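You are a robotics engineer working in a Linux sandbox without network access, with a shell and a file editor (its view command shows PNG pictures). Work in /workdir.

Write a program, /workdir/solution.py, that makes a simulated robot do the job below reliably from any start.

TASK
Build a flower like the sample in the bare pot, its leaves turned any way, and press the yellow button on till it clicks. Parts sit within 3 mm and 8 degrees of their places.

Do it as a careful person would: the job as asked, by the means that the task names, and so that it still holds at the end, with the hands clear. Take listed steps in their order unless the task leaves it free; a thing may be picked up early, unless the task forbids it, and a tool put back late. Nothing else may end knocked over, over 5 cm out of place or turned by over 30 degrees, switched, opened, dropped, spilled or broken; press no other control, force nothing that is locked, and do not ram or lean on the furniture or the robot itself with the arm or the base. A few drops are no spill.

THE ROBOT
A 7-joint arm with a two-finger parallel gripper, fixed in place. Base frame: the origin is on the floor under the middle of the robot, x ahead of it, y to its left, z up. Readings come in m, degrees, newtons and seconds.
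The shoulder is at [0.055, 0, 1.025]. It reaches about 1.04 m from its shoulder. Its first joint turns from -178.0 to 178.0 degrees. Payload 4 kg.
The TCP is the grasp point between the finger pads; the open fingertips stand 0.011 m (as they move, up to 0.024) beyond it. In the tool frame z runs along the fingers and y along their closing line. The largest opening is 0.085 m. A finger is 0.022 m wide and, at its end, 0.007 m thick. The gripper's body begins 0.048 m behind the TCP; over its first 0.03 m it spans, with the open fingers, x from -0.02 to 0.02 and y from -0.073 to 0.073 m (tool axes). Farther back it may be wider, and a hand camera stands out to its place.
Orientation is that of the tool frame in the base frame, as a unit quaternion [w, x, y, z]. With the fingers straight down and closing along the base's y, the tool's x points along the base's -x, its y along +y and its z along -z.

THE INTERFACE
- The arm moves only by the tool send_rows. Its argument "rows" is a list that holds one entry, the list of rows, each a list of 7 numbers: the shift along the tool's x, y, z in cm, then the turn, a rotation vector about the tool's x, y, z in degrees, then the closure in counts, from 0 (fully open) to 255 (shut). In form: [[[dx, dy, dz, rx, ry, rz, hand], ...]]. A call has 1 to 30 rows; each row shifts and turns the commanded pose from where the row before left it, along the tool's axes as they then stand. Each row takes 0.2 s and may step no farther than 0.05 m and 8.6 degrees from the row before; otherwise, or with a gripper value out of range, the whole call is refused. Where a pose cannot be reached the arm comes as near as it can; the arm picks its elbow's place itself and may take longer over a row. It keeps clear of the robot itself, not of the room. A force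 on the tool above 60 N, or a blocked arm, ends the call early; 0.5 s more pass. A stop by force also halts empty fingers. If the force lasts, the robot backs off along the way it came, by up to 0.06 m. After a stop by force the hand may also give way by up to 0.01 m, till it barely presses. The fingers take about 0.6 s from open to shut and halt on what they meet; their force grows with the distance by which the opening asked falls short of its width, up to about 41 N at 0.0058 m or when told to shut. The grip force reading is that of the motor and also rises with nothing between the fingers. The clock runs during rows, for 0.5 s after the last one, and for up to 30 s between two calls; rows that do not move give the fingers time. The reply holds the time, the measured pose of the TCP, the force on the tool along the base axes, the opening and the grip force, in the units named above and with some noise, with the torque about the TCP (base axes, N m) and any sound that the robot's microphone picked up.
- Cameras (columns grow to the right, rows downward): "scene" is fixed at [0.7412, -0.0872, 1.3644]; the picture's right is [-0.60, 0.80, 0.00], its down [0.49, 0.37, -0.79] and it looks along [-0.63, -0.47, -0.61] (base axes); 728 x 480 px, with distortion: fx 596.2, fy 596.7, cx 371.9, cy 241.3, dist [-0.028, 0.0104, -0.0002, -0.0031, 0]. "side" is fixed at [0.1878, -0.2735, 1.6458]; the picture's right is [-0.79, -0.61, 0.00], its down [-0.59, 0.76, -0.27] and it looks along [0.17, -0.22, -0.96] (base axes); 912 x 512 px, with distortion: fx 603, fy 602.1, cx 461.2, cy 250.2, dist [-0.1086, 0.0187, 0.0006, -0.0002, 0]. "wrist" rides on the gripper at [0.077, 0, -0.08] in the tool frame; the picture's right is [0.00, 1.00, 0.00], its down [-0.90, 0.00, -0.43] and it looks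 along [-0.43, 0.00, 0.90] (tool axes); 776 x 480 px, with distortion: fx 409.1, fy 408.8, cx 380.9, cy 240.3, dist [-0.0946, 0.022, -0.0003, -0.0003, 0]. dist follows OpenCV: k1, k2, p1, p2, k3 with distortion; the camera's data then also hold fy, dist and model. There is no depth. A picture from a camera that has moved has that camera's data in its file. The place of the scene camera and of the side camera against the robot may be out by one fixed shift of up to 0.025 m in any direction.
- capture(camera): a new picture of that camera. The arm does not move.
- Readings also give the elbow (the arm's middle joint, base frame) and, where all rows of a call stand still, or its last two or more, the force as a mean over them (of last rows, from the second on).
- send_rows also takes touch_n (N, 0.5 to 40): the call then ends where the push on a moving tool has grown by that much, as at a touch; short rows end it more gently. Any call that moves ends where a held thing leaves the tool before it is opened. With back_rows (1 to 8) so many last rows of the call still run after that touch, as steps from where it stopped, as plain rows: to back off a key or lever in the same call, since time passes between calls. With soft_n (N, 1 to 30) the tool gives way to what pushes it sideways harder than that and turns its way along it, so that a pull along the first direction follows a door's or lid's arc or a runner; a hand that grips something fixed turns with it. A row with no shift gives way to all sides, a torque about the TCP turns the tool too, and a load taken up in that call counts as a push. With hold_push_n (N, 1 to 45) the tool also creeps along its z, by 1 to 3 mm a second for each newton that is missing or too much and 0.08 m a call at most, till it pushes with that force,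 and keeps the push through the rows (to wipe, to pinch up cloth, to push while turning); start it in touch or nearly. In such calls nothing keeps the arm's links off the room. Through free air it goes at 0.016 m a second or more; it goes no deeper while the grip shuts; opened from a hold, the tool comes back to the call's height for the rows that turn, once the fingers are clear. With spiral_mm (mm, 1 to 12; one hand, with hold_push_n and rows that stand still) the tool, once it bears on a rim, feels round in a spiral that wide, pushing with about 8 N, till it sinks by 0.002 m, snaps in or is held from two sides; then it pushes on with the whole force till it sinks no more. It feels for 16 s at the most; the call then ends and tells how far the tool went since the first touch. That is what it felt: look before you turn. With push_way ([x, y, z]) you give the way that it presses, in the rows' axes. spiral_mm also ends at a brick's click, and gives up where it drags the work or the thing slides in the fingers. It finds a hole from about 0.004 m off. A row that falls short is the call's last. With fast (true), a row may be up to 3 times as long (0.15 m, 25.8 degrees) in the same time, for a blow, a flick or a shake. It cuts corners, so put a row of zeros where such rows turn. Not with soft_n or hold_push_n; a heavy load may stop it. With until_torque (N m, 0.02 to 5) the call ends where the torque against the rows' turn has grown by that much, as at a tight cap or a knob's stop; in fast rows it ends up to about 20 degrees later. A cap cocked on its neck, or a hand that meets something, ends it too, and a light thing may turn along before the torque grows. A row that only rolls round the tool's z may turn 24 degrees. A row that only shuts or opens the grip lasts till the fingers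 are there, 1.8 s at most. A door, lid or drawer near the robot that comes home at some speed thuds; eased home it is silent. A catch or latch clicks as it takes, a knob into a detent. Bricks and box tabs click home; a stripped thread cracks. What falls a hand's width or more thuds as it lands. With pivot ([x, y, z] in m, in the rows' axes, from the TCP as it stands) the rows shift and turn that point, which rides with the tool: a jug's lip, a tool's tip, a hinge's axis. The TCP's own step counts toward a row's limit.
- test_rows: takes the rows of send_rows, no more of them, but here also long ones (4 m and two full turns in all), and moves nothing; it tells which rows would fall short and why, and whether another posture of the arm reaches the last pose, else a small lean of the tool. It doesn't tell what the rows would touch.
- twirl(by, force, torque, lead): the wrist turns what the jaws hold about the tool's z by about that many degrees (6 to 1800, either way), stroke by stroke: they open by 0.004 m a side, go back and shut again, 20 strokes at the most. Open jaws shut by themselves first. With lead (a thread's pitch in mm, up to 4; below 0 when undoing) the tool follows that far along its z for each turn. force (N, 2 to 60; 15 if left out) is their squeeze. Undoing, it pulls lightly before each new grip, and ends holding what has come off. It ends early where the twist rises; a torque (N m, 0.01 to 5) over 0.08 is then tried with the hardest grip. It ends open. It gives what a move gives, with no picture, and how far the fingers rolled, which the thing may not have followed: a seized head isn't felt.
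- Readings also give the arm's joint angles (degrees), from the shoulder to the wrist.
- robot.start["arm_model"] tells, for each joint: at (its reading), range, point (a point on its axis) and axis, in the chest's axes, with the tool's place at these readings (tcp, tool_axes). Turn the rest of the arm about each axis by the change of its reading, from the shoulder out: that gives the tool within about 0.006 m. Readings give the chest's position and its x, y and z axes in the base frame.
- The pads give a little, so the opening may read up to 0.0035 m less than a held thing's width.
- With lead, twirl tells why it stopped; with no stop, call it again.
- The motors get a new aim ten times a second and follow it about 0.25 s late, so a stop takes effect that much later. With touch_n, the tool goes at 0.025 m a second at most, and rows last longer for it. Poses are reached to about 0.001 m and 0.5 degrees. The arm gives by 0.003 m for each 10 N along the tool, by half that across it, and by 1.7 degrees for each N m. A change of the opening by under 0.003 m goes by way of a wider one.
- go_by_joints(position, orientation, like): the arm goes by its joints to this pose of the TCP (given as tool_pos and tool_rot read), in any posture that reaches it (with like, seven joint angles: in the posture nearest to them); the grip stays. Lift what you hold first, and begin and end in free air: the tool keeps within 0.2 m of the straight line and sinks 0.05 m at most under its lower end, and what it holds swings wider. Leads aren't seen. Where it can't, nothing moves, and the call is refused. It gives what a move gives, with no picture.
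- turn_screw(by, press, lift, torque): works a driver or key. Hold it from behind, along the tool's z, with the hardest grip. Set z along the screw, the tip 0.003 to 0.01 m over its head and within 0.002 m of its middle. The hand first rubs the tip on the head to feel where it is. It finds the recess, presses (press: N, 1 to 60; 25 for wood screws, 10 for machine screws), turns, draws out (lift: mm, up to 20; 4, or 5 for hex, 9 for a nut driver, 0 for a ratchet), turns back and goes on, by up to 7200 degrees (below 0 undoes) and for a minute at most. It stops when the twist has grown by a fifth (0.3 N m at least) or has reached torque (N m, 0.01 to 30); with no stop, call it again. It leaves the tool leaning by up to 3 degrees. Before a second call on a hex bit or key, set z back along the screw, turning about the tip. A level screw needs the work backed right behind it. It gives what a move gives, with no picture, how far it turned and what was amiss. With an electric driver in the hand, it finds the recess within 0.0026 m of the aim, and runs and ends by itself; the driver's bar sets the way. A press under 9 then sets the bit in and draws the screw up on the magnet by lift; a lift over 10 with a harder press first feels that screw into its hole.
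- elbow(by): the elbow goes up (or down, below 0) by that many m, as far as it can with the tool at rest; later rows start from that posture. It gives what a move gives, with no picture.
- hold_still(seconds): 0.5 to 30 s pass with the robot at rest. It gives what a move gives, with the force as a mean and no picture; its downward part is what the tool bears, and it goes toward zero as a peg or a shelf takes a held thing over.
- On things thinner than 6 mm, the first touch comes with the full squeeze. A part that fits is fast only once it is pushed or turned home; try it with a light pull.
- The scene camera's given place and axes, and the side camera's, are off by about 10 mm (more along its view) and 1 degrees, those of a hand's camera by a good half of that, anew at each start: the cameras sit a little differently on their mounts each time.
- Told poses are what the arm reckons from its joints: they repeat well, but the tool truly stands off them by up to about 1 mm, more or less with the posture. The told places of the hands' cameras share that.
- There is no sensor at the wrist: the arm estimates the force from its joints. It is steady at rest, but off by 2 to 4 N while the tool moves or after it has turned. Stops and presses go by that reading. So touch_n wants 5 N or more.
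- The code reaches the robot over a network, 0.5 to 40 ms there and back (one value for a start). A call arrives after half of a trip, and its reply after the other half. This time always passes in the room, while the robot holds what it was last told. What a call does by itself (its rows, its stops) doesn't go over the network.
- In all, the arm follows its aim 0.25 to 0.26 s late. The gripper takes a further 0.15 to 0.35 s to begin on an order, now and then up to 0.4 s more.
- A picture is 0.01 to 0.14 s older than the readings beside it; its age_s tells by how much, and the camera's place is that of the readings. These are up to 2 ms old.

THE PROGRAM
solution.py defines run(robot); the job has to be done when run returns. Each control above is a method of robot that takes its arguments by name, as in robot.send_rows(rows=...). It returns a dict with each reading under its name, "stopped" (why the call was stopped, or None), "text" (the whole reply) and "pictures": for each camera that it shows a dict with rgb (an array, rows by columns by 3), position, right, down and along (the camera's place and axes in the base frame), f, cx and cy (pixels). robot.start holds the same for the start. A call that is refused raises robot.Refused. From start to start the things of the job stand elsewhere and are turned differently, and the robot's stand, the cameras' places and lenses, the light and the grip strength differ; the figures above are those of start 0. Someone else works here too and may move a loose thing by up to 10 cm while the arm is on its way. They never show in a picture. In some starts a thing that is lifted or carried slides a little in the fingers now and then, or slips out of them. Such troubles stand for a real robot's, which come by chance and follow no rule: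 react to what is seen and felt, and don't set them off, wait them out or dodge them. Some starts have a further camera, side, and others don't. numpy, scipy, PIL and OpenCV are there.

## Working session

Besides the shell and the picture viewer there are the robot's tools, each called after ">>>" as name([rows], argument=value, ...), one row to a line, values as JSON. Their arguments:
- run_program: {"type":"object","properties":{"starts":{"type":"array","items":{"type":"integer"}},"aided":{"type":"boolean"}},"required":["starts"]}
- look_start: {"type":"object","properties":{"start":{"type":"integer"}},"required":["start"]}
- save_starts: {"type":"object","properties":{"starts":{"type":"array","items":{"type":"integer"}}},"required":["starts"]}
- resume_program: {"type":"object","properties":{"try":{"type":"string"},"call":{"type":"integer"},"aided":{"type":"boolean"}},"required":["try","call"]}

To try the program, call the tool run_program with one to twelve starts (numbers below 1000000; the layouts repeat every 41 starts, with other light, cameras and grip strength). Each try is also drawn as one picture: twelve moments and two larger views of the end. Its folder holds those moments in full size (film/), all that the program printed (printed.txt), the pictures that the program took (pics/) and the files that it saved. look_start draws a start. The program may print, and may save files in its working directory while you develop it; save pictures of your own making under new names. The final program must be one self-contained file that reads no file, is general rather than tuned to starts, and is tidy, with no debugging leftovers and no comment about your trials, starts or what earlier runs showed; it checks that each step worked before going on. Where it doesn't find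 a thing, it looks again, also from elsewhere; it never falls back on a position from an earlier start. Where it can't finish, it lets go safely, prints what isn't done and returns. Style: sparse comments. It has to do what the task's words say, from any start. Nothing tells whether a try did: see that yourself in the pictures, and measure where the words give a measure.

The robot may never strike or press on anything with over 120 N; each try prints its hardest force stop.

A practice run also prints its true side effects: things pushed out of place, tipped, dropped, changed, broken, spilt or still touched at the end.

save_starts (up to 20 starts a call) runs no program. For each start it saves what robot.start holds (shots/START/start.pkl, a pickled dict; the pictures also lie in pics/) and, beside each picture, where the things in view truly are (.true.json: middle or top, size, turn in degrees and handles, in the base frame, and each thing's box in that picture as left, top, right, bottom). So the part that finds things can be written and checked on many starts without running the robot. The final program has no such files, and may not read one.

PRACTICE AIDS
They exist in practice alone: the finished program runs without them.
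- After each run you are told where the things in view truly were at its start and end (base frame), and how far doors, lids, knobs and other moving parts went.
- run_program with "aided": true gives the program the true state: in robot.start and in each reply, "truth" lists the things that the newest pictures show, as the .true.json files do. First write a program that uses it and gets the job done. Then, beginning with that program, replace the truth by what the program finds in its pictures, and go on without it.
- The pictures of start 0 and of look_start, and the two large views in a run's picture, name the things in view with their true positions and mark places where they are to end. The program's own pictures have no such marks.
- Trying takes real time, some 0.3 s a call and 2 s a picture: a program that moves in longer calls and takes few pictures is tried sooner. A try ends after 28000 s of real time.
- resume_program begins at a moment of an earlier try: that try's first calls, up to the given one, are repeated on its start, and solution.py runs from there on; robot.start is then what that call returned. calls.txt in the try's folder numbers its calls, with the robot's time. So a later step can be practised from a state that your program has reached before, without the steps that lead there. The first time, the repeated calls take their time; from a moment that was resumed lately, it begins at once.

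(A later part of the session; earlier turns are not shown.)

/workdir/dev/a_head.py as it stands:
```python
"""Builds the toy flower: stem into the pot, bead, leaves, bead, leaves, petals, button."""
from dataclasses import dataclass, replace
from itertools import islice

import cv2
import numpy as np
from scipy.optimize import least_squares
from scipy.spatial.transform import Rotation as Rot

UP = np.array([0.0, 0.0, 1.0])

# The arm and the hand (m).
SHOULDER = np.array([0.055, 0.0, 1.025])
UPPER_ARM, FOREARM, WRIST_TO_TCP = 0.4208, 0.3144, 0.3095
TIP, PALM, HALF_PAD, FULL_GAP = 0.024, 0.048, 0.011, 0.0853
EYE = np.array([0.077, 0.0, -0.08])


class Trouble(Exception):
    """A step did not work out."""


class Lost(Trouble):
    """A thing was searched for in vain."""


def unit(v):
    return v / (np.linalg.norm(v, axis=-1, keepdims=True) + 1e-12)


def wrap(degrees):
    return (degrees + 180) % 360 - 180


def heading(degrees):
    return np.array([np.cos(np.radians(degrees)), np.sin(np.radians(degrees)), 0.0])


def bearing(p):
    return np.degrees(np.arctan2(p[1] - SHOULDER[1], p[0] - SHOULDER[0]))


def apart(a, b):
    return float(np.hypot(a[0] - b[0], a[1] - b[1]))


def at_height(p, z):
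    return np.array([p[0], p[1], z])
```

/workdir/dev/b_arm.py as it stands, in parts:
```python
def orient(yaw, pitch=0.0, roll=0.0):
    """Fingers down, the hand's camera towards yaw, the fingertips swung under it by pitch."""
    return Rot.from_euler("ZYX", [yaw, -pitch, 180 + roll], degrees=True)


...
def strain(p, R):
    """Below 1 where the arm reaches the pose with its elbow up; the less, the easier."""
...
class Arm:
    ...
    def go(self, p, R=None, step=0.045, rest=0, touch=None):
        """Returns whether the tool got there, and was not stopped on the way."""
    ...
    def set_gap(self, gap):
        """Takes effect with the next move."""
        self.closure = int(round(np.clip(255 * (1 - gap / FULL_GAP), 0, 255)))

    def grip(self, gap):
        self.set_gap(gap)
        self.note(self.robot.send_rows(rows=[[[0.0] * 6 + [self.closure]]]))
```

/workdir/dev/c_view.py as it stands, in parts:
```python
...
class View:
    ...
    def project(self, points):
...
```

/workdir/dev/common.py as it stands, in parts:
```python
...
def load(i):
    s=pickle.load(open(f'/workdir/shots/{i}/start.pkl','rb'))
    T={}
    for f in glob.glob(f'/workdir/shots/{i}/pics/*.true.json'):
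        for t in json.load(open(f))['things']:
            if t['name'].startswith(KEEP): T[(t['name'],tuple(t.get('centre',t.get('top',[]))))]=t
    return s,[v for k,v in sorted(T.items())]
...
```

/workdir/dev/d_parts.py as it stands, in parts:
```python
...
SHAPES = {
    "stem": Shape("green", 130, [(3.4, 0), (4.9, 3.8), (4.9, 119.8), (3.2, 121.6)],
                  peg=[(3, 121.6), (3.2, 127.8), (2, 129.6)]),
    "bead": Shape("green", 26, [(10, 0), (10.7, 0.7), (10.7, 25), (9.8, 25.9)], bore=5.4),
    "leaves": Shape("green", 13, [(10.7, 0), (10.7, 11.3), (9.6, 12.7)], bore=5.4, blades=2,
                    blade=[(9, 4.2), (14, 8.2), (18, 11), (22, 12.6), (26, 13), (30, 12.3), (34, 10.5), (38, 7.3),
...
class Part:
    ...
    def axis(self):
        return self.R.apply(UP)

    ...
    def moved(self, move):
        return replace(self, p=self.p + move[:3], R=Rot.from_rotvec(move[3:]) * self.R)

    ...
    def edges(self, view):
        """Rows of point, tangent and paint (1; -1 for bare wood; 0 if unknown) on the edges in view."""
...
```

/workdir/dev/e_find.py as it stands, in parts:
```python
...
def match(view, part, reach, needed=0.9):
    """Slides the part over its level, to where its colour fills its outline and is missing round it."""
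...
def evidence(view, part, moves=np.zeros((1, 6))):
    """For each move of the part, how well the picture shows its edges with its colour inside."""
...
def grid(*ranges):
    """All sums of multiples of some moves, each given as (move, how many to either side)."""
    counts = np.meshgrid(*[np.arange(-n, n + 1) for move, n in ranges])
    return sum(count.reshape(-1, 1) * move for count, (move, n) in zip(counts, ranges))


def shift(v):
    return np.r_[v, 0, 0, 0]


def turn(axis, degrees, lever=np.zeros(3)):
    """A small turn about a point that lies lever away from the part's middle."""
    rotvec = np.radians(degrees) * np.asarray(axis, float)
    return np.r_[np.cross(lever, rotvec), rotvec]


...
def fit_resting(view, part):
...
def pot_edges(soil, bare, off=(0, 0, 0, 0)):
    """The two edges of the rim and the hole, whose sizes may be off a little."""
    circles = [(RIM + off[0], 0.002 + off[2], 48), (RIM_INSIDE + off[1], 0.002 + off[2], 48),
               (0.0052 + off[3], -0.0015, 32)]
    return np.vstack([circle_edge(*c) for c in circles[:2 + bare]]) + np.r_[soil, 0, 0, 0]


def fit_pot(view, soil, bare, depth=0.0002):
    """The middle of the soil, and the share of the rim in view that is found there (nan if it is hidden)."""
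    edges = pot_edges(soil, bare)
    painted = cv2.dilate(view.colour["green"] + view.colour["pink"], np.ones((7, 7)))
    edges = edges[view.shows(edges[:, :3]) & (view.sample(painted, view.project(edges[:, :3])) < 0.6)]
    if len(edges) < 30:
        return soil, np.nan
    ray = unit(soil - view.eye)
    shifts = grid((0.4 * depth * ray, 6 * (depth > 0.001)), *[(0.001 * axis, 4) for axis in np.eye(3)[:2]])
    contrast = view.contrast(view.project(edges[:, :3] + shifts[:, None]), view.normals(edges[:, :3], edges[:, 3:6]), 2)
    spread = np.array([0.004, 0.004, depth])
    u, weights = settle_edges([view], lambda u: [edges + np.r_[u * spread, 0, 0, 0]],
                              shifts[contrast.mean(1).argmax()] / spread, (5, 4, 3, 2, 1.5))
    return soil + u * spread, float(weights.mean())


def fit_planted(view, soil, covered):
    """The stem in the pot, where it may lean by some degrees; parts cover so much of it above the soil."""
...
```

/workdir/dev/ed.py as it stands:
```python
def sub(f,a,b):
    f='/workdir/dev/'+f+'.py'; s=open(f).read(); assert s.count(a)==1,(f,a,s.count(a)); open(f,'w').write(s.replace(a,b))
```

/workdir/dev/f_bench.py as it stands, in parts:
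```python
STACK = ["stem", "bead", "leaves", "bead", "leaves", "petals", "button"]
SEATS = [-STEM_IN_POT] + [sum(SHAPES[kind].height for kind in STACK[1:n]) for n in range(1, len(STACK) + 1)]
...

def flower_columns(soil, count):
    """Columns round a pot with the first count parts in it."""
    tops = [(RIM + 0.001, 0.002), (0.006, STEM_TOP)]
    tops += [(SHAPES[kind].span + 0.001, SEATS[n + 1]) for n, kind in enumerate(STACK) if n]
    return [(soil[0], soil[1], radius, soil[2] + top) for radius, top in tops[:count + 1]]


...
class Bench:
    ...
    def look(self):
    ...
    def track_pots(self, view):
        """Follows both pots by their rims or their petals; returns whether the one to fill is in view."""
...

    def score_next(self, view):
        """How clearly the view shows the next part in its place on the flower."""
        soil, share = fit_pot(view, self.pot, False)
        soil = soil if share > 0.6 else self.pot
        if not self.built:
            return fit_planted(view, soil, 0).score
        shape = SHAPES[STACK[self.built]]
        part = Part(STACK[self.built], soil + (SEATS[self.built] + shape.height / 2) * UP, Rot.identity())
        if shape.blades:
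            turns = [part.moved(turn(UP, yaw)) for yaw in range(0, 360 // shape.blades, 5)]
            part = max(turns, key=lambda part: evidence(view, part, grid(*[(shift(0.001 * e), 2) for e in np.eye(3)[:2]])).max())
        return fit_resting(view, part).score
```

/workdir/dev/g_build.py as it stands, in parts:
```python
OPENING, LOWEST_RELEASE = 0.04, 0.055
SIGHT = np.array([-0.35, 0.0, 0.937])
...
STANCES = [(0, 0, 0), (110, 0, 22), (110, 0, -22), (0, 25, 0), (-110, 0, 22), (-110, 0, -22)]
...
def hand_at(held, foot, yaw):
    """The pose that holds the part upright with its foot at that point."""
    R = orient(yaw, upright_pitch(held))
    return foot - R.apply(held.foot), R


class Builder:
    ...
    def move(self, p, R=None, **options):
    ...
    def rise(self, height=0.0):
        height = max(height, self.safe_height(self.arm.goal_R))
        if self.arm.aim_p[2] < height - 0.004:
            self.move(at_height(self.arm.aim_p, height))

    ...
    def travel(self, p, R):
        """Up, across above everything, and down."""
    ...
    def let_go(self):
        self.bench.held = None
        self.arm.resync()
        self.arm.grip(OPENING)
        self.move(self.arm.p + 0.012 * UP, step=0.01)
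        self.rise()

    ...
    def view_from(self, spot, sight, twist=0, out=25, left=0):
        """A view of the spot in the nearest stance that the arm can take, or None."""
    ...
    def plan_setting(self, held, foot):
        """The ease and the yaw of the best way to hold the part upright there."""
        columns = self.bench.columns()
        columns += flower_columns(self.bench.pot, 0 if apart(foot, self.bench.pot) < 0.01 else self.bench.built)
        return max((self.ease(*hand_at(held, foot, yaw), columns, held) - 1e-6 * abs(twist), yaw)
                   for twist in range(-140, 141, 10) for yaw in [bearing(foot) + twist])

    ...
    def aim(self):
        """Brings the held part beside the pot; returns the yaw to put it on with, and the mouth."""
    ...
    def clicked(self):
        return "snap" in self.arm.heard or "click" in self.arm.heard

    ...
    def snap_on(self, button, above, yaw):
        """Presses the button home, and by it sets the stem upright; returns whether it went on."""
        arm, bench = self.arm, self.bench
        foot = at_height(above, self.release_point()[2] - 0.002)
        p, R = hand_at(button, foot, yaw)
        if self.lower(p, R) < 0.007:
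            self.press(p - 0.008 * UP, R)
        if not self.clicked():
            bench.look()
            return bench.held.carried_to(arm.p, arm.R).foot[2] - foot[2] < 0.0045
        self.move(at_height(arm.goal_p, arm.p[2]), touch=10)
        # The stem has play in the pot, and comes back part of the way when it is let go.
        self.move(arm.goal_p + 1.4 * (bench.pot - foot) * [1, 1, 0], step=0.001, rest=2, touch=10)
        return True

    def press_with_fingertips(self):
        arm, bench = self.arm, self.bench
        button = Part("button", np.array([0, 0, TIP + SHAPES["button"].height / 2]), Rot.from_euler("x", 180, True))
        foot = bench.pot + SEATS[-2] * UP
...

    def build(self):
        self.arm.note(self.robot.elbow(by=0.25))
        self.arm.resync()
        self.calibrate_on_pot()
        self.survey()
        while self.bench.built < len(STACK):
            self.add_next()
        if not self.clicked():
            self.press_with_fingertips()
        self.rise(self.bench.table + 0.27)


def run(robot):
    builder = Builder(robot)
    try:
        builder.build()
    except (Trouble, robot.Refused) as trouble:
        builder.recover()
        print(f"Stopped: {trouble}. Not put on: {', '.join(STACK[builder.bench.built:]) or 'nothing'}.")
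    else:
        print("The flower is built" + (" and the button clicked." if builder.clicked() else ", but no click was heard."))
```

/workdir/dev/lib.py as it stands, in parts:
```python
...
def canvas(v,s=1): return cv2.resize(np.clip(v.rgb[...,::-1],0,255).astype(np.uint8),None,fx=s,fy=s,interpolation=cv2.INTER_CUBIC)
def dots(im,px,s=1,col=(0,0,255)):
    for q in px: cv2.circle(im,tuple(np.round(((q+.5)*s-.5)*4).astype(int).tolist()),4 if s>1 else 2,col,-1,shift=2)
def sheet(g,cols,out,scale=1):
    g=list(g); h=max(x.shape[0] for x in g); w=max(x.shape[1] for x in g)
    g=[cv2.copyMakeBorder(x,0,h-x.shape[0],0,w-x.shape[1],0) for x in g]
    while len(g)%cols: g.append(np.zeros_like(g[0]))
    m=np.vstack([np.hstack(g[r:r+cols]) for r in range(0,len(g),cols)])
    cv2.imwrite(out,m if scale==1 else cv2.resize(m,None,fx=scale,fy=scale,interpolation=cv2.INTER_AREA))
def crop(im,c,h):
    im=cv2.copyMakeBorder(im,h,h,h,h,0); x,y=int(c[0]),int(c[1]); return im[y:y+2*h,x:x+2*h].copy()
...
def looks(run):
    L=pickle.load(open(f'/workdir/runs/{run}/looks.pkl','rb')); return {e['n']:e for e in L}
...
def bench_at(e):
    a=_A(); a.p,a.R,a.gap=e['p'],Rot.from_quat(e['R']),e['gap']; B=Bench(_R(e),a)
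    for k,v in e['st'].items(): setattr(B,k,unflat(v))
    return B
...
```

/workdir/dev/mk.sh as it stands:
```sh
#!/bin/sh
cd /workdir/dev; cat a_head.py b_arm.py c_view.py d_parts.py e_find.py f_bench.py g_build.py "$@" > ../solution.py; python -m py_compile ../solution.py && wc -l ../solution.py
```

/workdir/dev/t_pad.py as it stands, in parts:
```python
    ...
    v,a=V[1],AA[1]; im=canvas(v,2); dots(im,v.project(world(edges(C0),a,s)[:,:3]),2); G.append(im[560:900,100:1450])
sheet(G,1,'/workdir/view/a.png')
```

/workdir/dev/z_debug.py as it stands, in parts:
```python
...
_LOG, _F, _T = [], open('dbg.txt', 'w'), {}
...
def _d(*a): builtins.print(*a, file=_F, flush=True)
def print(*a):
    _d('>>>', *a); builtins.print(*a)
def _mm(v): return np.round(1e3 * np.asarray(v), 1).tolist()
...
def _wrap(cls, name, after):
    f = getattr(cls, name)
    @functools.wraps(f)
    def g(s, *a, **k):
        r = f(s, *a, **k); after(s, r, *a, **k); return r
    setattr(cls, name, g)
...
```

```bash
cd /workdir; for s in 12 26 33 19 7; do echo "--- $s"; grep -A7 "DROP bead" runs/025_start$s/dbg.txt | grep -v "elbow\|go_by" | cut -c1-200;  grep "lying\|thud" runs/025_start$s/dbg.txt | cut -c1-150 | head -8; done; python - <<'E'
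import pickle
for s in (12,26,33):
    L=pickle.load(open(f'/workdir/runs/025_start{s}/looks.pkl','rb'))
    print(s,[(e['n'],[t['centre'] for t in e['truth'] if t['name']=='stem bead' and t.get('tilt',0)>45]) for e in L if any(t['name']=='stem bead' and t.get('tilt',0)>45 for t in e['truth'])][:6])
E
```

```text
--- 12
DROP bead
>>> Trying again: the bead slipped out of the fingers.
LANDED [('stem bead', [483.0, -7.0, 773.0], 0, 115.0), ('stem bead', [680.0, -3.0, 10.0], 90, 68.0)]
  [100] confirm bead 0.88 at [483.6, -7.0, 773.2] moved 0.6  err [0.6, 0.0, 0.2] tilt 0
  [103] confirm bead 0.87 at [483.9, -6.9, 773.2] moved 0.3  err [0.9, 0.1, 0.2] tilt 0
[103] == bead grasp [39. 20.  0.] r 0.43 J [-22.2, 28.7, -12.7, 122.9, -30.1, 18.8, 78.6]
  [104] lower off [-0.2, 0.0, 0.6] F [-1.0, 0.2, -0.1]
  [51] confirm stem 0.92 at [628.5, 173.7, 765.1] moved 0.9 lying err [0.5, -0.3, 0.1] tilt 90
  [54] confirm stem 0.82 at [628.2, 174.3, 765.1] moved 0.7 lying err [0.2, 0.3, 0.1] tilt 90
   [86] send_rows None thud, thud [0.4693, -0.0669, 0.7978] [-0.1, 0.1, 1.0] 0.0399
--- 26
DROP bead
>>> Trying again: the bead slipped out of the fingers.
LANDED [('stem bead', [767.0, -31.0, 773.0], 0, -131.0), ('stem bead', [239.0, -551.0, 13.0], 0, -100.0)]
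  [103] confirm bead 1.06 at [767.1, -32.3, 774.3] moved 0.5  err [0.1, -1.3, 1.3] tilt 0
  [106] confirm bead 0.93 at [767.1, -31.9, 774.4] moved 0.4  err [0.1, -0.9, 1.4] tilt 0
[106] == bead grasp [27. 38.  0.] r 0.70 J [-27.0, 52.7, -24.6, 84.3, -20.0, 18.0, 61.9]
  [107] lower off [-0.5, 0.8, -0.4] F [-2.2, 0.1, 1.8]
  [108] shut 0.022 34.9
  [54] confirm stem 0.93 at [599.6, 69.2, 766.1] moved 0.4 lying err [0.6, -0.8, 1.1] tilt 90
  [57] confirm stem 0.97 at [600.2, 69.7, 766.2] moved 0.8 lying err [1.2, -0.3, 1.2] tilt 90
   [90] send_rows None thud [0.5454, -0.0903, 0.8013] [1.5, 1.9, 0.3] 0.0403
--- 33
DROP bead
>>> Trying again: the bead slipped out of the fingers.
LANDED [('stem bead', [669.0, 117.0, 773.0], 0, 73.0), ('stem bead', [475.0, -539.0, 10.0], 90, 163.0)]
  [101] confirm bead 0.84 at [669.5, 117.1, 772.8] moved 0.6  err [0.5, 0.1, -0.2] tilt 0
  [104] confirm bead 0.76 at [669.0, 116.7, 772.8] moved 0.6  err [-0.0, -0.3, -0.2] tilt 0
[104] == bead grasp [-59.  20.   0.] r 0.62 J [31.5, 51.9, 21.7, 72.0, 3.3, 53.8, -79.5]
  [105] lower off [0.2, 0.2, 0.3] F [0.1, 0.3, -1.1]
  [106] shut 0.022 44.0
  [52] confirm stem 0.94 at [587.9, 18.1, 764.7] moved 0.7 lying err [0.9, -0.9, -0.3] tilt 90
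  [55] confirm stem 0.86 at [587.3, 18.3, 764.7] moved 0.6 lying err [0.3, -0.7, -0.3] tilt 90
   [88] send_rows None thud [0.5815, -0.1681, 0.7998] [-4.0, -0.7, -2.5] 0.04
--- 19
DROP bead
>>> Trying again: the bead slipped out of the fingers.
LANDED [('stem bead', [400.0, -297.0, 773.0], 0, 97.0), ('stem bead', [290.0, -629.0, 770.0], 90, 123.0)]
  [119] confirm bead 0.90 at [400.7, -297.0, 772.7] moved 1.0  err [0.7, 0.0, -0.3] tilt 0
  [122] confirm bead 0.88 at [400.7, -297.1, 772.7] moved 0.1  err [0.7, -0.1, -0.3] tilt 0
[122] == bead grasp [-1. 20.  0.] r 0.45 J [-67.8, 32.4, -21.8, 117.4, -11.1, 19.5, 59.8]
  [123] lower off [-0.1, 0.3, 0.2] F [0.1, -1.1, 0.8]
  [124] shut 0.0217 43.7
  [62] confirm stem 0.98 at [335.4, -381.9, 764.6] moved 0.7 lying err [0.4, -0.9, -0.4] tilt 90
  [65] confirm stem 0.97 at [335.0, -381.9, 764.6] moved 0.4 lying err [-0.0, -0.9, -0.4] tilt 90
  [165] confirm bead 0.90 at [291.3, -629.2, 770.4] moved 0.3 lying err [1.3, -0.2, 0.4] tilt 90
  [168] confirm bead 0.93 at [291.5, -628.6, 770.6] moved 0.6 lying err [1.5, 0.4, 0.6] tilt 90
--- 7
12 [(98, [[0.68, -0.003, 0.01]]), (100, [[0.68, -0.003, 0.01]]), (103, [[0.68, -0.003, 0.01]]), (109, [[0.68, -0.003, 0.01]]), (111, [[0.68, -0.003, 0.01]]), (114, [[0.68, -0.003, 0.01]])]
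26 []
33 [(99, [[0.475, -0.539, 0.01]]), (101, [[0.475, -0.539, 0.01]]), (104, [[0.475, -0.539, 0.01]]), (110, [[0.475, -0.539, 0.01]]), (112, [[0.475, -0.539, 0.01]]), (115, [[0.475, -0.539, 0.01]])]
```

```bash
cd /workdir; cat > dev/z_back.py <<'E'

_done = set(); _put = Builder.put_on
def _p(s):
    k = s.bench.held.kind
    if k not in _done:
        _done.add(k); s.aim(); raise Trouble('TEST put back ' + k)
    return _put(s)
Builder.put_on = _p
_snap = Builder.snap_on
def _s(s, button, above, yaw):
    lower, press = s.lower, s.press
    s.lower = lambda p, R: lower(p + .004 * UP, R, .002, (5,)); s.press = lambda *a: None
    try: r = _snap(s, button, above, yaw); _d('SNAP', r, repr(s.arm.heard)); return r
    finally: del s.lower, s.press
Builder.snap_on = _s
E
dev/mk.sh z_debug.py z_back.py
```

```text
1421 ../solution.py
```

>>> run_program(starts=[26,37,11], aided=true)

```text
start 26: the program ran to its end; ended at 430 s after 316 calls; force stops 0; side effects: none; picture: runs/026_start26/film.png
truly, at the start (base frame, m): flower pot middle [0.729, 0.141, 0.788], turned 33.0 degrees; flower stem middle [0.526, 0.194, 0.833], turned -16.0 degrees; stem bead middle [0.767, -0.031, 0.773], turned -131.0 degrees; leaf pair middle [0.397, 0.264, 0.766], turned 79.0 degrees; stem bead middle [0.658, -0.029, 0.773], turned -105.0 degrees; leaf pair middle [0.433, 0.131, 0.766], turned -66.0 degrees; petal ring middle [0.756, -0.15, 0.766], turned -105.0 degrees; flower button middle [0.518, 0.062, 0.769], turned -128.0 degrees
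truly, at the end (base frame, m): flower pot middle [0.729, 0.141, 0.788], turned 33.0 degrees; flower stem middle [0.729, 0.14, 0.851], turned -38.0 degrees; stem bead middle [0.729, 0.141, 0.868], turned -124.0 degrees; leaf pair middle [0.729, 0.14, 0.848], turned 9.0 degrees; stem bead middle [0.729, 0.14, 0.829], turned -119.0 degrees; leaf pair middle [0.729, 0.141, 0.887], turned -113.0 degrees; petal ring middle [0.729, 0.141, 0.9], turned -80.0 degrees; flower button middle [0.729, 0.14, 0.917], turned -165.0 degrees; sample flower middle [0.824, 0.041, 0.843], turned -77.0 degrees; flat paintbrush middle [0.725, 0.306, 0.772], turned 45.0 degrees; drying block middle [0.527, 0.193, 0.774], turned -16.0 degrees; clay flower middle [0.826, 0.375, 0.789], turned -135.0 degrees; right table drawer middle [0.721, 0.099, 0.653], slid to 0.0 (shut 0.0, open 0.33); silver bottle flip lid middle [0.884, 0.418, 0.872], turned to -0.0 degrees (shut 0.0, open 150.0); clay heart middle [0.714, 0.409, 0.774], turned -135.0 degrees; paint cap middle [0.885, 0.418, 0.861], turned -135.0 degrees
truly, parts that move: right table drawer slides from 0 (shut) to 330 (open) mm: 0 at the start, 0 to 0 on the way, 0 at the end; silver bottle flip lid turns from 0 (shut) to 150 (open) degrees: -0 at the start, -0 to -0 on the way, -0 at the end
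Trying again: TEST put back stem.
Trying again: TEST put back bead.
Trying again: TEST put back leaves.
Trying again: TEST put back petals.
Trying again: TEST put back button.
Stopped: a pose was out of reach. Not put on: nothing.

start 37: the program ran to its end; ended at 377 s after 306 calls; force stops 0; side effects: none; picture: runs/026_start37/film.png
truly, at the start (base frame, m): flower pot middle [0.472, 0.455, 0.788], turned 83.0 degrees; flower stem middle [0.22, 0.469, 0.833], turned 28.0 degrees; stem bead middle [0.201, 0.39, 0.773], turned 115.0 degrees; leaf pair middle [0.372, 0.358, 0.766], turned -1.0 degrees; stem bead middle [0.393, 0.296, 0.773], turned 131.0 degrees; leaf pair middle [0.24, 0.324, 0.766], turned -178.0 degrees; petal ring middle [0.664, 0.386, 0.766], turned 111.0 degrees; flower button middle [0.51, 0.301, 0.769], turned -65.0 degrees; sample flower middle [0.59, 0.524, 0.843], turned 3.0 degrees; drying block middle [0.22, 0.469, 0.774], turned 28.0 degrees
truly, at the end (base frame, m): flower pot middle [0.472, 0.455, 0.788], turned 83.0 degrees; flower stem middle [0.472, 0.456, 0.851], turned 4.0 degrees; stem bead middle [0.472, 0.456, 0.868], turned 85.0 degrees; leaf pair middle [0.472, 0.456, 0.848], turned 47.0 degrees; stem bead middle [0.472, 0.456, 0.829], turned 91.0 degrees; leaf pair middle [0.473, 0.456, 0.887], turned -133.0 degrees; petal ring middle [0.472, 0.456, 0.9], turned 122.0 degrees; flower button middle [0.473, 0.456, 0.917], turned -79.0 degrees; sample flower middle [0.59, 0.524, 0.843], turned 3.0 degrees; flat paintbrush middle [0.347, 0.628, 0.772], turned 90.0 degrees; drying block middle [0.22, 0.469, 0.774], turned 28.0 degrees; clay flower middle [0.369, 0.749, 0.789], turned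 -90.0 degrees; clay heart middle [0.266, 0.694, 0.774], turned -90.0 degrees; red paint dish middle [0.78, 0.5, 0.773], turned -90.0 degrees; silver bottle flip lid middle [0.38, 0.821, 0.872], turned to -0.0 degrees (shut 0.0, open 150.0); paint cap middle [0.38, 0.821, 0.861], turned -90.0 degrees
truly, parts that move: silver bottle flip lid turns from 0 (shut) to 150 (open) degrees: -0 at the start, -0 to -0 on the way, -0 at the end
Trying again: TEST put back stem.
Trying again: TEST put back bead.
Trying again: TEST put back leaves.
Trying again: TEST put back petals.
Trying again: TEST put back button.
The flower is built and the button clicked.

start 11: the program ran to its end; ended at 437 s after 335 calls; force stops 0; side effects: none; picture: runs/026_start11/film.png
truly, at the start (base frame, m): flower pot middle [0.634, -0.129, 0.788], turned -149.0 degrees; flower stem middle [0.522, 0.177, 0.833], turned -15.0 degrees; stem bead middle [0.385, 0.24, 0.773], turned 15.0 degrees; leaf pair middle [0.382, 0.33, 0.766], turned -30.0 degrees; stem bead middle [0.375, 0.136, 0.773], turned 72.0 degrees; leaf pair middle [0.453, 0.053, 0.766], turned 111.0 degrees; petal ring middle [0.559, -0.014, 0.766], turned 21.0 degrees; flower button middle [0.684, -0.045, 0.769], turned -171.0 degrees
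truly, at the end (base frame, m): flower pot middle [0.634, -0.129, 0.788], turned -149.0 degrees; flower stem middle [0.634, -0.129, 0.851], turned -47.0 degrees; stem bead middle [0.633, -0.129, 0.829], turned -83.0 degrees; leaf pair middle [0.634, -0.129, 0.848], turned -12.0 degrees; stem bead middle [0.634, -0.129, 0.868], turned -20.0 degrees; leaf pair middle [0.634, -0.129, 0.887], turned -175.0 degrees; petal ring middle [0.634, -0.128, 0.9], turned 52.0 degrees; flower button middle [0.634, -0.129, 0.917], turned -110.0 degrees; sample flower middle [0.71, 0.086, 0.843], turned -70.0 degrees; red paint dish middle [0.87, -0.092, 0.773], turned -135.0 degrees; fine paintbrush middle [0.858, -0.249, 0.764], turned -44.0 degrees; wide paintbrush middle [0.886, -0.221, 0.764], turned -44.0 degrees; blue paint dish middle [0.93, -0.152, 0.773], turned -135.0 degrees; drying block middle [0.522, 0.177, 0.774], turned -15.0 degrees
truly, parts that move: right table drawer slides from 0 (shut) to 330 (open) mm: 0 at the start, 0 to 0 on the way, 0 at the end; silver bottle flip lid turns from 0 (shut) to 150 (open) degrees: -0 at the start, -0 to -0 on the way, -0 at the end; stone taupe bottle flip lid turns from 0 (shut) to 150 (open) degrees: -0 at the start, -0 to -0 on the way, -0 at the end; snow white bottle flip lid turns from 0 (shut) to 150 (open) degrees: -0 at the start, -0 to -0 on the way, -0 at the end; golden yellow bottle flip lid turns from 0 (shut) to 150 (open) degrees: 0 at the start, 0 to 0 on the way, 0 at the end
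Trying again: TEST put back stem.
Trying again: TEST put back bead.
Trying again: TEST put back leaves.
Trying again: TEST put back petals.
Trying again: TEST put back button.
The flower is built and the button clicked.
```

```bash
cd /workdir; for s in 26 37 11; do echo "--- $s"; tail -14 runs/026_start$s/dbg.txt | cut -c1-200; done; python - <<'E'
exec(open('/workdir/dev/lib.py').read())
pot=np.array([.729,.141,.816])
for pitch in (0,10,20,30):
    print(pitch,[round(strain(pot+z*UP,orient(12,pitch)),2) for z in (.13,.153,.214)])
E
```

```text
--- 26
  [293] lower off [-0.8, -0.4, 0.1] F [-0.2, -1.4, 1.9]
  [294] shut 0.0259 34.7
  [298] held 1.02 foot [-6.7, -0.3, 27.4] pitch 20.0  err [-0.8, -0.4, 0.6] tilt 0
  [300] held 0.98 foot [-6.3, -0.2, 27.5] pitch 19.9  err [-0.6, -0.5, 1.2] tilt 0
  [300] mouth ([0.2, -0.3, 100.0], 'err [0.1, -0.4, 1.5] tilt 0')
  [303] held 0.93 foot [-6.7, -0.2, 27.4] pitch 20.0  err [-0.6, -0.9, 0.9] tilt 0
  [303] hover off [0.4, -0.2, 0.4]
  [304] lower off [0.2, 0.1, -0.2] F [0.0, -0.1, 0.2]
  [305] held 0.97 foot [-6.9, -0.1, 27.3] pitch 20.0  err [-0.1, -1.0, 1.2] tilt 1
SNAP True ''
  [309] score_next button 0.93
   [312] send_rows stopped in row 9: the force on the tool changed by snap [0.7296, 0.1412, 0.951] [2.4, -0.8, 1.0] 0.0
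>>> Stopped: a pose was out of reach. Not put on: nothing.
cpu 87 calls 316
--- 37
  [285] lower off [0.7, -0.0, -0.2] F [-0.3, -1.0, -1.1]
  [286] shut 0.0255 25.7
  [290] held 1.02 foot [-7.7, 0.4, 26.5] pitch 20.0  err [0.5, -0.6, -0.8] tilt 2
  [292] held 0.99 foot [-7.9, 0.6, 26.4] pitch 20.0  err [0.3, -0.8, -0.2] tilt 2
  [292] mouth ([0.1, 0.4, 100.0], 'err [0.9, 0.6, 0.4] tilt 0')
  [295] held 0.98 foot [-7.6, 0.4, 26.5] pitch 20.0  err [0.0, -0.5, -0.3] tilt 2
  [295] hover off [-0.0, 0.2, 0.1]
  [296] lower off [0.2, -0.4, -0.4] F [1.5, -0.2, 1.2]
  [297] held 0.96 foot [-7.4, 0.6, 26.5] pitch 20.0  err [0.5, -0.2, 0.2] tilt 2
SNAP True ''
  [301] score_next button 0.79
   [304] send_rows stopped in row 9: the force on the tool changed by snap [0.474, 0.4566, 0.9498] [0.2, -2.4, 2.4] 0.0
>>> The flower is built and the button clicked.
cpu 61 calls 306
--- 11
  [315] held 0.84 foot [-3.9, -0.8, 26.3] pitch 10.1  err [0.5, 0.7, -0.0] tilt 0
SNAP False ''
  [319] held 0.80 foot [-3.9, -0.8, 26.4] pitch 10.1  err [0.2, 1.0, 0.5] tilt 0
  [321] held 0.86 foot [-4.5, -0.3, 26.2] pitch 10.0  err [-0.8, 0.8, 0.1] tilt 0
  [321] mouth ([0.0, 0.2, 100.0], 'err [0.4, 0.8, 0.2] tilt 0')
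  [324] held 0.90 foot [-4.1, -0.4, 26.3] pitch 10.1  err [0.4, 1.1, 0.4] tilt 0
  [324] hover off [-0.5, 0.2, 0.2]
  [325] lower off [0.1, -0.2, 0.1] F [0.1, -1.9, 1.1]
  [326] held 0.85 foot [-4.0, -0.6, 26.3] pitch 10.0  err [0.1, 0.9, 0.3] tilt 0
SNAP True ''
  [330] score_next button 1.00
   [333] send_rows stopped in row 9: the force on the tool changed by snap [0.635, -0.1289, 0.9495] [0.6, -1.8, -0.8] 0.0
>>> The flower is built and the button clicked.
cpu 72 calls 335
0 [np.float64(1.06), np.float64(1.14), np.float64(1.37)]
10 [np.float64(0.54), np.float64(0.62), np.float64(0.86)]
20 [np.float64(0.0), np.float64(0.08), np.float64(0.34)]
30 [np.float64(0.07), np.float64(0.0), np.float64(0.0)]
```

```bash
cd /workdir; cat > /tmp/e.py <<'E'
exec(open('/workdir/dev/ed.py').read())
sub('f_bench','''    def score_next(self, view):
        """How clearly the view shows the next part in its place on the flower."""
        soil, share = fit_pot(view, self.pot, False)
        soil = soil if share > 0.6 else self.pot
        if not self.built:
            return fit_planted(view, soil, 0).score
        shape = SHAPES[STACK[self.built]]
        part = Part(STACK[self.built], soil + (SEATS[self.built] + shape.height / 2) * UP, Rot.identity())
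        if shape.blades:
            turns = [part.moved(turn(UP, yaw)) for yaw in range(0, 360 // shape.blades, 5)]
            part = max(turns, key=lambda part: evidence(view, part, grid(*[(shift(0.001 * e), 2) for e in np.eye(3)[:2]])).max())
        return fit_resting(view, part).score
''','''    def soil_in(self, view):
        soil, share = fit_pot(view, self.pot, False)
        return soil if share > 0.6 else self.pot

    def score_next(self, view):
        """How clearly the view shows the next part in its place on the flower."""
        soil = self.soil_in(view)
        if not self.built:
            return fit_planted(view, soil, 0).score
        part = in_place(soil, self.built)
        if part.shape.blades:
            shifts = grid(*[(shift(0.001 * axis), 2) for axis in LEVEL])
            turns = [part.moved(turn(UP, yaw)) for yaw in range(0, 360 // part.shape.blades, 5)]
            part = max(turns, key=lambda part: evidence(view, part, shifts).max())
        return fit_resting(view, part).score

    def find_crown(self, view):
        """The button on the finished flower (None if it is not seen), and how far it is off the pot's axis."""
        upright = in_place(self.soil_in(view), len(STACK) - 1)
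        button = fit_resting(view, match(view, upright, 20, 0.5))
        return button if button.score > 0.55 else None, at_height(button.p - upright.p, 0.0)
''')
sub('f_bench','''def flower_columns(soil, count):''','''def in_place(soil, n):
    """Part n of the flower, where it belongs."""
    return Part(STACK[n], soil + (SEATS[n] + SHAPES[STACK[n]].height / 2) * UP, Rot.identity())


def flower_columns(soil, count):''')
sub('a_head','''UP = np.array([0.0, 0.0, 1.0])
''','''LEVEL, UP = np.eye(3)[:2], np.eye(3)[2]
''')
sub('e_find','''for axis in np.eye(3)[:2]])
    contrast''','''for axis in LEVEL])
    contrast''')
sub('e_find','''for axis in np.eye(3)[:2]]
    start''','''for axis in LEVEL]
    start''')
sub('g_build','''        self.move(at_height(arm.goal_p, arm.p[2]), touch=10)
        # The stem has play in the pot, and comes back part of the way when it is let go.
        self.move(arm.goal_p + 1.4 * (bench.pot - foot) * [1, 1, 0], step=0.001, rest=2, touch=10)
        return True
''','''        self.move(at_height(arm.goal_p, arm.p[2]), touch=10)
        self.straighten(at_height(foot - bench.pot, 0.0))
        return True

    def straighten(self, lean):
        """The stem has play in the pot, and comes back part of the way when it is let go."""
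        self.move(self.arm.goal_p - lean - min(0.4 * np.linalg.norm(lean), 0.001) * unit(lean), step=0.001, rest=2, touch=10)
''')
sub('g_build','''    def build(self):
''','''    def inspect(self):
        """Looks at the flower from well above, and straightens it by its button; returns whether it stands upright."""
        bench = self.bench
        for stance in STANCES[:4]:
            view = self.view_from(bench.pot + 0.06 * UP, 0.26 * SIGHT, *stance)
            if view is None or not bench.track_pots(view):
                continue
            button, lean = bench.find_crown(view)
            if button and np.linalg.norm(lean) < 0.0022:
                return True
            if button:
                p, R = hand_at(bench.grasped, button.foot + 0.001 * UP, self.plan_setting(bench.grasped, button.foot)[1])
                self.arm.set_gap(OPENING)
                self.travel(p + 0.025 * UP, R)
                if self.lower(p, R) < 0.003:
                    self.arm.grip(0)
                    self.straighten(lean)
                self.let_go()
        return False

    def build(self):
        """Returns what could not be confirmed."""
''')
sub('g_build','''        self.rise(self.bench.table + 0.27)
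''','''        checks = {"the flower was not seen to stand upright": self.inspect(), "no click was heard": self.clicked()}
        return [doubt for doubt, passed in checks.items() if not passed]
''')
sub('g_build','''        builder.build()
''','''        doubts = builder.build()
''')
sub('g_build','''        print("The flower is built" + (" and the button clicked." if builder.clicked() else ", but no click was heard."))''',
'''        print(f"All parts are on, but {' and '.join(doubts)}." if doubts else "The flower is built and the button clicked.")''')
E
python /tmp/e.py; cat >> dev/z_debug.py <<'E'
def _crown(s, r, v):
    T = {t['name']: np.array(t['centre']) for t in _T.get('truth') or [] if 'centre' in t}
    _d(f"  [{_T['n']}] crown", r[0] and round(r[0].score, 2), _mm(r[1]), 'true', _mm(T['flower button'] - T['flower pot']) if 'flower button' in T and 'flower pot' in T else None)
_wrap(Bench, 'find_crown', _crown)
E
cat > dev/z_lean.py <<'E'

import random
_rnd = random.Random(str(time.time())); _str = Builder.straighten; _once = []
def _s(s, lean):
    if not _once:
        _once.append(1); lean = lean + _rnd.choice([.003, .004, .005]) * heading(_rnd.uniform(0, 360))
    _str(s, lean)
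Builder.straighten = _s
E
dev/mk.sh z_debug.py z_lean.py
```

```text
1457 ../solution.py
```

>>> run_program(starts=[26,37,3,16,24], aided=true)

```text
start 26: the program ran to its end; ended at 274 s after 202 calls; force stops 0; side effects: none; picture: runs/027_start26/film.png
truly, at the start (base frame, m): flower pot middle [0.729, 0.141, 0.788], turned 33.0 degrees; flower stem middle [0.526, 0.194, 0.833], turned -16.0 degrees; stem bead middle [0.767, -0.031, 0.773], turned -131.0 degrees; leaf pair middle [0.397, 0.264, 0.766], turned 79.0 degrees; stem bead middle [0.658, -0.029, 0.773], turned -105.0 degrees; leaf pair middle [0.433, 0.131, 0.766], turned -66.0 degrees; petal ring middle [0.756, -0.15, 0.766], turned -105.0 degrees; flower button middle [0.518, 0.062, 0.769], turned -128.0 degrees
truly, at the end (base frame, m): flower pot middle [0.729, 0.141, 0.788], turned 33.0 degrees; flower stem middle [0.728, 0.141, 0.851], turned -27.0 degrees; stem bead middle [0.729, 0.14, 0.868], turned -124.0 degrees; leaf pair middle [0.729, 0.14, 0.848], turned 12.0 degrees; stem bead middle [0.728, 0.141, 0.829], turned -127.0 degrees; leaf pair middle [0.729, 0.14, 0.887], turned -114.0 degrees; petal ring middle [0.729, 0.141, 0.9], turned -81.0 degrees; flower button middle [0.728, 0.141, 0.917], turned -164.0 degrees; sample flower middle [0.824, 0.041, 0.843], turned -77.0 degrees; drying block middle [0.526, 0.194, 0.774], turned -16.0 degrees; flat paintbrush middle [0.725, 0.306, 0.772], turned 45.0 degrees; right table drawer middle [0.721, 0.099, 0.653], slid to 0.0 (shut 0.0, open 0.33); red paint dish middle [0.94, -0.092, 0.773], turned -135.0 degrees; clay flower middle [0.826, 0.375, 0.789], turned -135.0 degrees; blank canvas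 middle [1.018, 0.085, 0.768], turned -47.0 degrees; silver bottle flip lid middle [0.884, 0.418, 0.872], turned to -0.0 degrees (shut 0.0, open 150.0)
truly, parts that move: right table drawer slides from 0 (shut) to 330 (open) mm: 0 at the start, 0 to 0 on the way, 0 at the end; silver bottle flip lid turns from 0 (shut) to 150 (open) degrees: -0 at the start, -0 to -0 on the way, -0 at the end
The flower is built and the button clicked.

start 37: the program ran to its end; ended at 247 s after 187 calls; force stops 0; side effects: none; picture: runs/027_start37/film.png
truly, at the start (base frame, m): flower pot middle [0.472, 0.455, 0.788], turned 83.0 degrees; flower stem middle [0.22, 0.469, 0.833], turned 28.0 degrees; stem bead middle [0.201, 0.39, 0.773], turned 115.0 degrees; leaf pair middle [0.372, 0.358, 0.766], turned -1.0 degrees; stem bead middle [0.393, 0.296, 0.773], turned 131.0 degrees; leaf pair middle [0.24, 0.324, 0.766], turned -178.0 degrees; petal ring middle [0.664, 0.386, 0.766], turned 111.0 degrees; flower button middle [0.51, 0.301, 0.769], turned -65.0 degrees; sample flower middle [0.59, 0.524, 0.843], turned 3.0 degrees; drying block middle [0.22, 0.469, 0.774], turned 28.0 degrees
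truly, at the end (base frame, m): flower pot middle [0.472, 0.455, 0.788], turned 83.0 degrees; flower stem middle [0.472, 0.455, 0.851], turned -1.0 degrees; stem bead middle [0.472, 0.456, 0.868], turned 83.0 degrees; leaf pair middle [0.472, 0.456, 0.848], turned 47.0 degrees; stem bead middle [0.472, 0.455, 0.829], turned 83.0 degrees; leaf pair middle [0.473, 0.456, 0.887], turned -133.0 degrees; petal ring middle [0.472, 0.456, 0.9], turned 125.0 degrees; flower button middle [0.472, 0.456, 0.917], turned -80.0 degrees; sample flower middle [0.59, 0.524, 0.843], turned 3.0 degrees; flat paintbrush middle [0.347, 0.628, 0.772], turned 90.0 degrees; drying block middle [0.22, 0.469, 0.774], turned 28.0 degrees; clay flower middle [0.369, 0.749, 0.789], turned -90.0 degrees; red paint dish middle [0.78, 0.5, 0.773], turned -90.0 degrees; silver bottle flip lid middle [0.38, 0.821, 0.872], turned to -0.0 degrees (shut 0.0, open 150.0); clay heart middle [0.266, 0.694, 0.774], turned -90.0 degrees; paint cap middle [0.38, 0.821, 0.861], turned -90.0 degrees
truly, parts that move: silver bottle flip lid turns from 0 (shut) to 150 (open) degrees: -0 at the start, -0 to -0 on the way, -0 at the end
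The flower is built and the button clicked.

start 3: the program ran to its end; ended at 252 s after 188 calls; force stops 0; side effects: none; picture: runs/027_start3/film.png
truly, at the start (base frame, m): flower pot middle [0.76, 0.077, 0.788], turned -142.0 degrees; flower stem middle [0.649, 0.143, 0.833], turned -51.0 degrees; stem bead middle [0.665, 0.013, 0.773], turned 119.0 degrees; leaf pair middle [0.46, 0.13, 0.766], turned 42.0 degrees; stem bead middle [0.567, 0.007, 0.773], turned 85.0 degrees; leaf pair middle [0.56, 0.08, 0.766], turned 41.0 degrees; petal ring middle [0.753, -0.106, 0.766], turned 42.0 degrees; flower button middle [0.565, 0.238, 0.769], turned -15.0 degrees; drying block middle [0.649, 0.143, 0.774], turned -51.0 degrees; sample flower middle [0.893, -0.036, 0.843], turned -38.0 degrees
truly, at the end (base frame, m): flower pot middle [0.76, 0.077, 0.788], turned -142.0 degrees; flower stem middle [0.76, 0.077, 0.851], turned -59.0 degrees; stem bead middle [0.76, 0.076, 0.829], turned 92.0 degrees; leaf pair middle [0.76, 0.077, 0.887], turned 6.0 degrees; stem bead middle [0.76, 0.076, 0.868], turned 130.0 degrees; leaf pair middle [0.76, 0.076, 0.848], turned -12.0 degrees; petal ring middle [0.76, 0.077, 0.9], turned 57.0 degrees; flower button middle [0.76, 0.077, 0.917], turned -3.0 degrees; sample flower middle [0.893, -0.036, 0.843], turned -38.0 degrees; drying block middle [0.648, 0.143, 0.774], turned -51.0 degrees; flat paintbrush middle [0.795, 0.235, 0.772], turned 45.0 degrees; clay heart middle [0.785, 0.338, 0.774], turned -135.0 degrees; clay flower middle [0.897, 0.305, 0.789], turned -135.0 degrees; silver bottle flip lid middle [0.955, 0.347, 0.872], turned to -0.0 degrees (shut 0.0, open 150.0);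 red paint dish middle [1.011, -0.162, 0.773], turned -135.0 degrees; paint cap middle [0.955, 0.347, 0.861], turned -135.0 degrees
truly, parts that move: silver bottle flip lid turns from 0 (shut) to 150 (open) degrees: -0 at the start, -0 to -0 on the way, -0 at the end
The flower is built and the button clicked.

start 16: the program ran to its end; ended at 252 s after 194 calls; force stops 0; side effects: none; picture: runs/027_start16/film.png
truly, at the start (base frame, m): flower pot middle [0.395, 0.443, 0.788], turned 34.0 degrees; flower stem middle [0.224, 0.457, 0.833], turned 3.0 degrees; stem bead middle [0.538, 0.432, 0.773], turned -34.0 degrees; leaf pair middle [0.159, 0.318, 0.766], turned -13.0 degrees; stem bead middle [0.3, 0.427, 0.773], turned 169.0 degrees; leaf pair middle [0.291, 0.327, 0.766], turned 101.0 degrees; petal ring middle [0.662, 0.391, 0.766], turned -179.0 degrees; flower button middle [0.514, 0.297, 0.769], turned -178.0 degrees
truly, at the end (base frame, m): flower pot middle [0.395, 0.443, 0.788], turned 34.0 degrees; flower stem middle [0.395, 0.443, 0.851], turned -13.0 degrees; stem bead middle [0.396, 0.443, 0.829], turned -54.0 degrees; leaf pair middle [0.395, 0.443, 0.887], turned 54.0 degrees; stem bead middle [0.396, 0.442, 0.868], turned -126.0 degrees; leaf pair middle [0.396, 0.443, 0.848], turned 54.0 degrees; petal ring middle [0.395, 0.443, 0.9], turned -159.0 degrees; flower button middle [0.395, 0.443, 0.917], turned 171.0 degrees; sample flower middle [0.543, 0.516, 0.843], turned -5.0 degrees; drying block middle [0.224, 0.457, 0.774], turned 3.0 degrees; flat paintbrush middle [0.347, 0.629, 0.772], turned 90.0 degrees; clay heart middle [0.266, 0.694, 0.774], turned -90.0 degrees; clay flower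 middle [0.369, 0.749, 0.789], turned -90.0 degrees; silver bottle flip lid middle [0.38, 0.821, 0.872], turned to -0.0 degrees (shut 0.0, open 150.0); paint cap middle [0.38, 0.821, 0.861], turned -90.0 degrees; silver paint bottle middle [0.38, 0.821, 0.819], turned -90.0 degrees
truly, parts that move: right table drawer slides from 0 (shut) to 330 (open) mm: 0 at the start, 0 to 0 on the way, 0 at the end; silver bottle flip lid turns from 0 (shut) to 150 (open) degrees: -0 at the start, -0 to -0 on the way, -0 at the end
The flower is built and the button clicked.

start 24: the program ran to its end; ended at 256 s after 208 calls; force stops 0; side effects: none; picture: runs/027_start24/film.png
truly, at the start (base frame, m): flower pot middle [0.431, -0.445, 0.788], turned -97.0 degrees; flower stem middle [0.474, -0.275, 0.833], turned -83.0 degrees; stem bead middle [0.306, -0.584, 0.773], turned 57.0 degrees; leaf pair middle [0.275, -0.467, 0.766], turned 88.0 degrees; stem bead middle [0.401, -0.232, 0.773], turned -65.0 degrees; leaf pair middle [0.302, -0.356, 0.766], turned -56.0 degrees; petal ring middle [0.378, -0.724, 0.766], turned -60.0 degrees; flower button middle [0.34, -0.25, 0.769], turned -75.0 degrees
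truly, at the end (base frame, m): flower pot middle [0.431, -0.445, 0.788], turned -97.0 degrees; flower stem middle [0.431, -0.445, 0.851], turned -99.0 degrees; stem bead middle [0.431, -0.445, 0.829], turned 83.0 degrees; leaf pair middle [0.432, -0.445, 0.848], turned 130.0 degrees; stem bead middle [0.432, -0.445, 0.868], turned -86.0 degrees; leaf pair middle [0.432, -0.444, 0.887], turned -50.0 degrees; petal ring middle [0.432, -0.445, 0.9], turned -45.0 degrees; flower button middle [0.432, -0.445, 0.917], turned -132.0 degrees; sample flower middle [0.524, -0.626, 0.843], turned -100.0 degrees; drying block middle [0.474, -0.275, 0.774], turned -83.0 degrees; flat paintbrush middle [0.628, -0.397, 0.772], turned 0.0 degrees; clay heart middle [0.694, -0.316, 0.774], turned 180.0 degrees; clay flower middle [0.749, -0.419, 0.789], turned 180.0 degrees; silver bottle flip lid middle [0.82, -0.43, 0.872], turned to -0.0 degrees (shut 0.0, open 150.0); paint cap middle [0.821, -0.431, 0.861], turned 180.0 degrees; silver paint bottle middle [0.821, -0.431, 0.819], turned 180.0 degrees
truly, parts that move: right table drawer slides from 0 (shut) to 330 (open) mm: 0 at the start, 0 to 0 on the way, 0 at the end; silver bottle flip lid turns from 0 (shut) to 150 (open) degrees: -0 at the start, -0 to -0 on the way, -0 at the end
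The flower is built and the button clicked.
```

```bash
cd /workdir; for s in 26 37 3 16 24; do echo "--- $s"; sed -n '/score_next button/,$p' runs/027_start$s/dbg.txt | cut -c1-170; grep "mouth\|score_next" runs/027_start$s/dbg.txt | sed 's/, .err.*//; s/ *\[[0-9]*\] //' | tr '\n' ';'; echo; grep -c "send_rows stopped" runs/027_start$s/dbg.txt; done
```

```text
--- 26
  [189] score_next button 0.93
  [191] crown 0.91 [3.3, 2.1, 0.0] true [-1.0, 0.0, 129.0]
  [194] lower off [-0.7, 0.4, -0.5] F [-1.9, 0.7, -1.3]
  [195] shut 0.0259 34.6
  [202] crown 0.89 [0.3, 0.2, 0.0] true [-1.0, 0.0, 129.0]
>>> The flower is built and the button clicked.
cpu 61 calls 202
mouth ([0.0, 0.0, 0.0];score_next stem 1.07;mouth ([-0.9, -0.1, 100.0];score_next bead 0.66;mouth ([-1.0, 0.2, 100.0];score_next leaves 0.86;mouth ([0.4, -0.6, 100.0];score_next bead 0.79;mouth ([0.6, -0.9, 100.0];score_next leaves 0.82;mouth ([0.8, -0.5, 100.0];score_next petals 0.97;mouth ([0.9, -0.3, 100.0];score_next button 0.93;
2
--- 37
  [185] score_next button 0.78
  [187] crown 0.73 [-0.9, 0.1, 0.0] true [0.0, 1.0, 129.0]
>>> The flower is built and the button clicked.
cpu 48 calls 187
mouth ([0.0, 0.0, 0.0];score_next stem 1.01;mouth ([-0.5, -1.2, 100.0];score_next bead 0.69;mouth ([-0.8, -0.7, 100.0];score_next leaves 0.86;mouth ([-0.9, -0.6, 100.0];score_next bead 0.70;mouth ([-0.3, -0.6, 100.0];score_next leaves 0.81;mouth ([-0.0, -0.9, 100.0];score_next petals 0.84;mouth ([0.0, 0.0, 100.0];score_next button 0.78;
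2
--- 3
  [184] score_next button 0.76
  [188] crown 0.76 [1.0, 0.0, 0.0] true [0.0, 0.0, 129.0]
>>> The flower is built and the button clicked.
cpu 50 calls 188
mouth ([0.0, 0.0, 0.0];score_next stem 0.98;mouth ([0.2, -0.8, 100.0];score_next bead 0.68;mouth ([-0.3, -0.8, 100.0];score_next leaves 0.82;mouth ([0.3, -0.4, 100.0];score_next bead 0.66;mouth ([-0.1, -2.0, 100.0];score_next leaves 0.76;mouth ([0.0, -0.4, 100.0];score_next petals 0.86;mouth ([0.3, -0.1, 100.0];score_next button 0.76;
2
--- 16
  [192] score_next button 1.05
  [194] crown 1.06 [0.1, -0.6, 0.0] true [0.0, 0.0, 129.0]
>>> The flower is built and the button clicked.
cpu 50 calls 194
mouth ([0.0, 0.0, 0.0];score_next stem 1.05;mouth ([-0.2, -0.5, 100.0];score_next bead 0.95;mouth ([-0.2, -1.0, 100.0];score_next leaves 0.82;mouth ([5.0, -0.2, 99.9];score_next bead 0.60;score_next bead 0.68;mouth ([1.0, -1.1, 100.0];score_next leaves 0.78;mouth ([0.4, 0.2, 100.0];score_next petals 0.97;mouth ([0.7, 0.1, 100.0];score_next button 1.05;
2
--- 24
  [206] score_next button 0.78
  [208] crown 0.76 [0.6, 1.4, 0.0] true [1.0, 0.0, 129.0]
>>> The flower is built and the button clicked.
cpu 54 calls 208
mouth ([0.0, 0.0, 0.0];score_next stem 1.07;mouth ([-1.6, 0.5, 100.0];score_next bead 0.69;mouth ([-0.9, 0.7, 100.0];mouth ([-0.9, 0.7, 100.0];score_next leaves 0.84;mouth ([-0.6, 0.1, 100.0];score_next bead 0.68;mouth ([-0.9, -0.6, 100.0];score_next leaves 0.81;mouth ([-0.5, 0.0, 100.0];score_next petals 0.89;mouth ([-0.2, 0.1, 100.0];score_next button 0.78;
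5
```

```bash
cd /workdir; cat > /tmp/a.py <<'E'
exec(open('/workdir/dev/lib.py').read())
g=[]
for s,n in ((26,191),(26,202),(24,208)):
    L=looks(f'027_start{s}'); e=L[n]; B=bench_at(e); v=B.look(); print('pot',B.pot,B.hole); B.track_pots(v); soil,share=fit_pot(v,B.pot,False); b,lean=B.find_crown(v)
    print(' tracked',B.pot,'soil',soil,share,'button',b.p)
    im=canvas(v,2); dots(im,v.project(b.edges(v)[:,:3]),2); dots(im,v.project(pot_edges(soil,False)[:,:3]),2,(255,0,0))
    g.append(crop(im,2*v.project(soil+.04*UP),240))
sheet(g,3,'/workdir/view/a.png',1)
E
python /tmp/a.py
```

```text
pot [0.72976027 0.14001086 0.81708356] [0.72976027 0.14001086 0.81708356]
 tracked [0.72976027 0.14001086 0.81708356] soil [0.72526797 0.13820933 0.8170846 ] 0.6540765166282654 button [0.72853169 0.14029358 0.91709504]
pot [0.72976027 0.14001086 0.81708356] [0.72976027 0.14001086 0.81708356]
 tracked [0.72976027 0.14001086 0.81708356] soil [0.72892403 0.14001753 0.81709227] 0.7216631174087524 button [0.72927134 0.14017949 0.91711488]
pot [ 0.43094762 -0.44501654  0.816926  ] [ 0.43094762 -0.44501654  0.816926  ]
 tracked [ 0.43094762 -0.44501654  0.816926  ] soil [ 0.4309357  -0.44476893  0.81693202] 0.7171800136566162 button [ 0.43152411 -0.44338501  0.91695789]
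```

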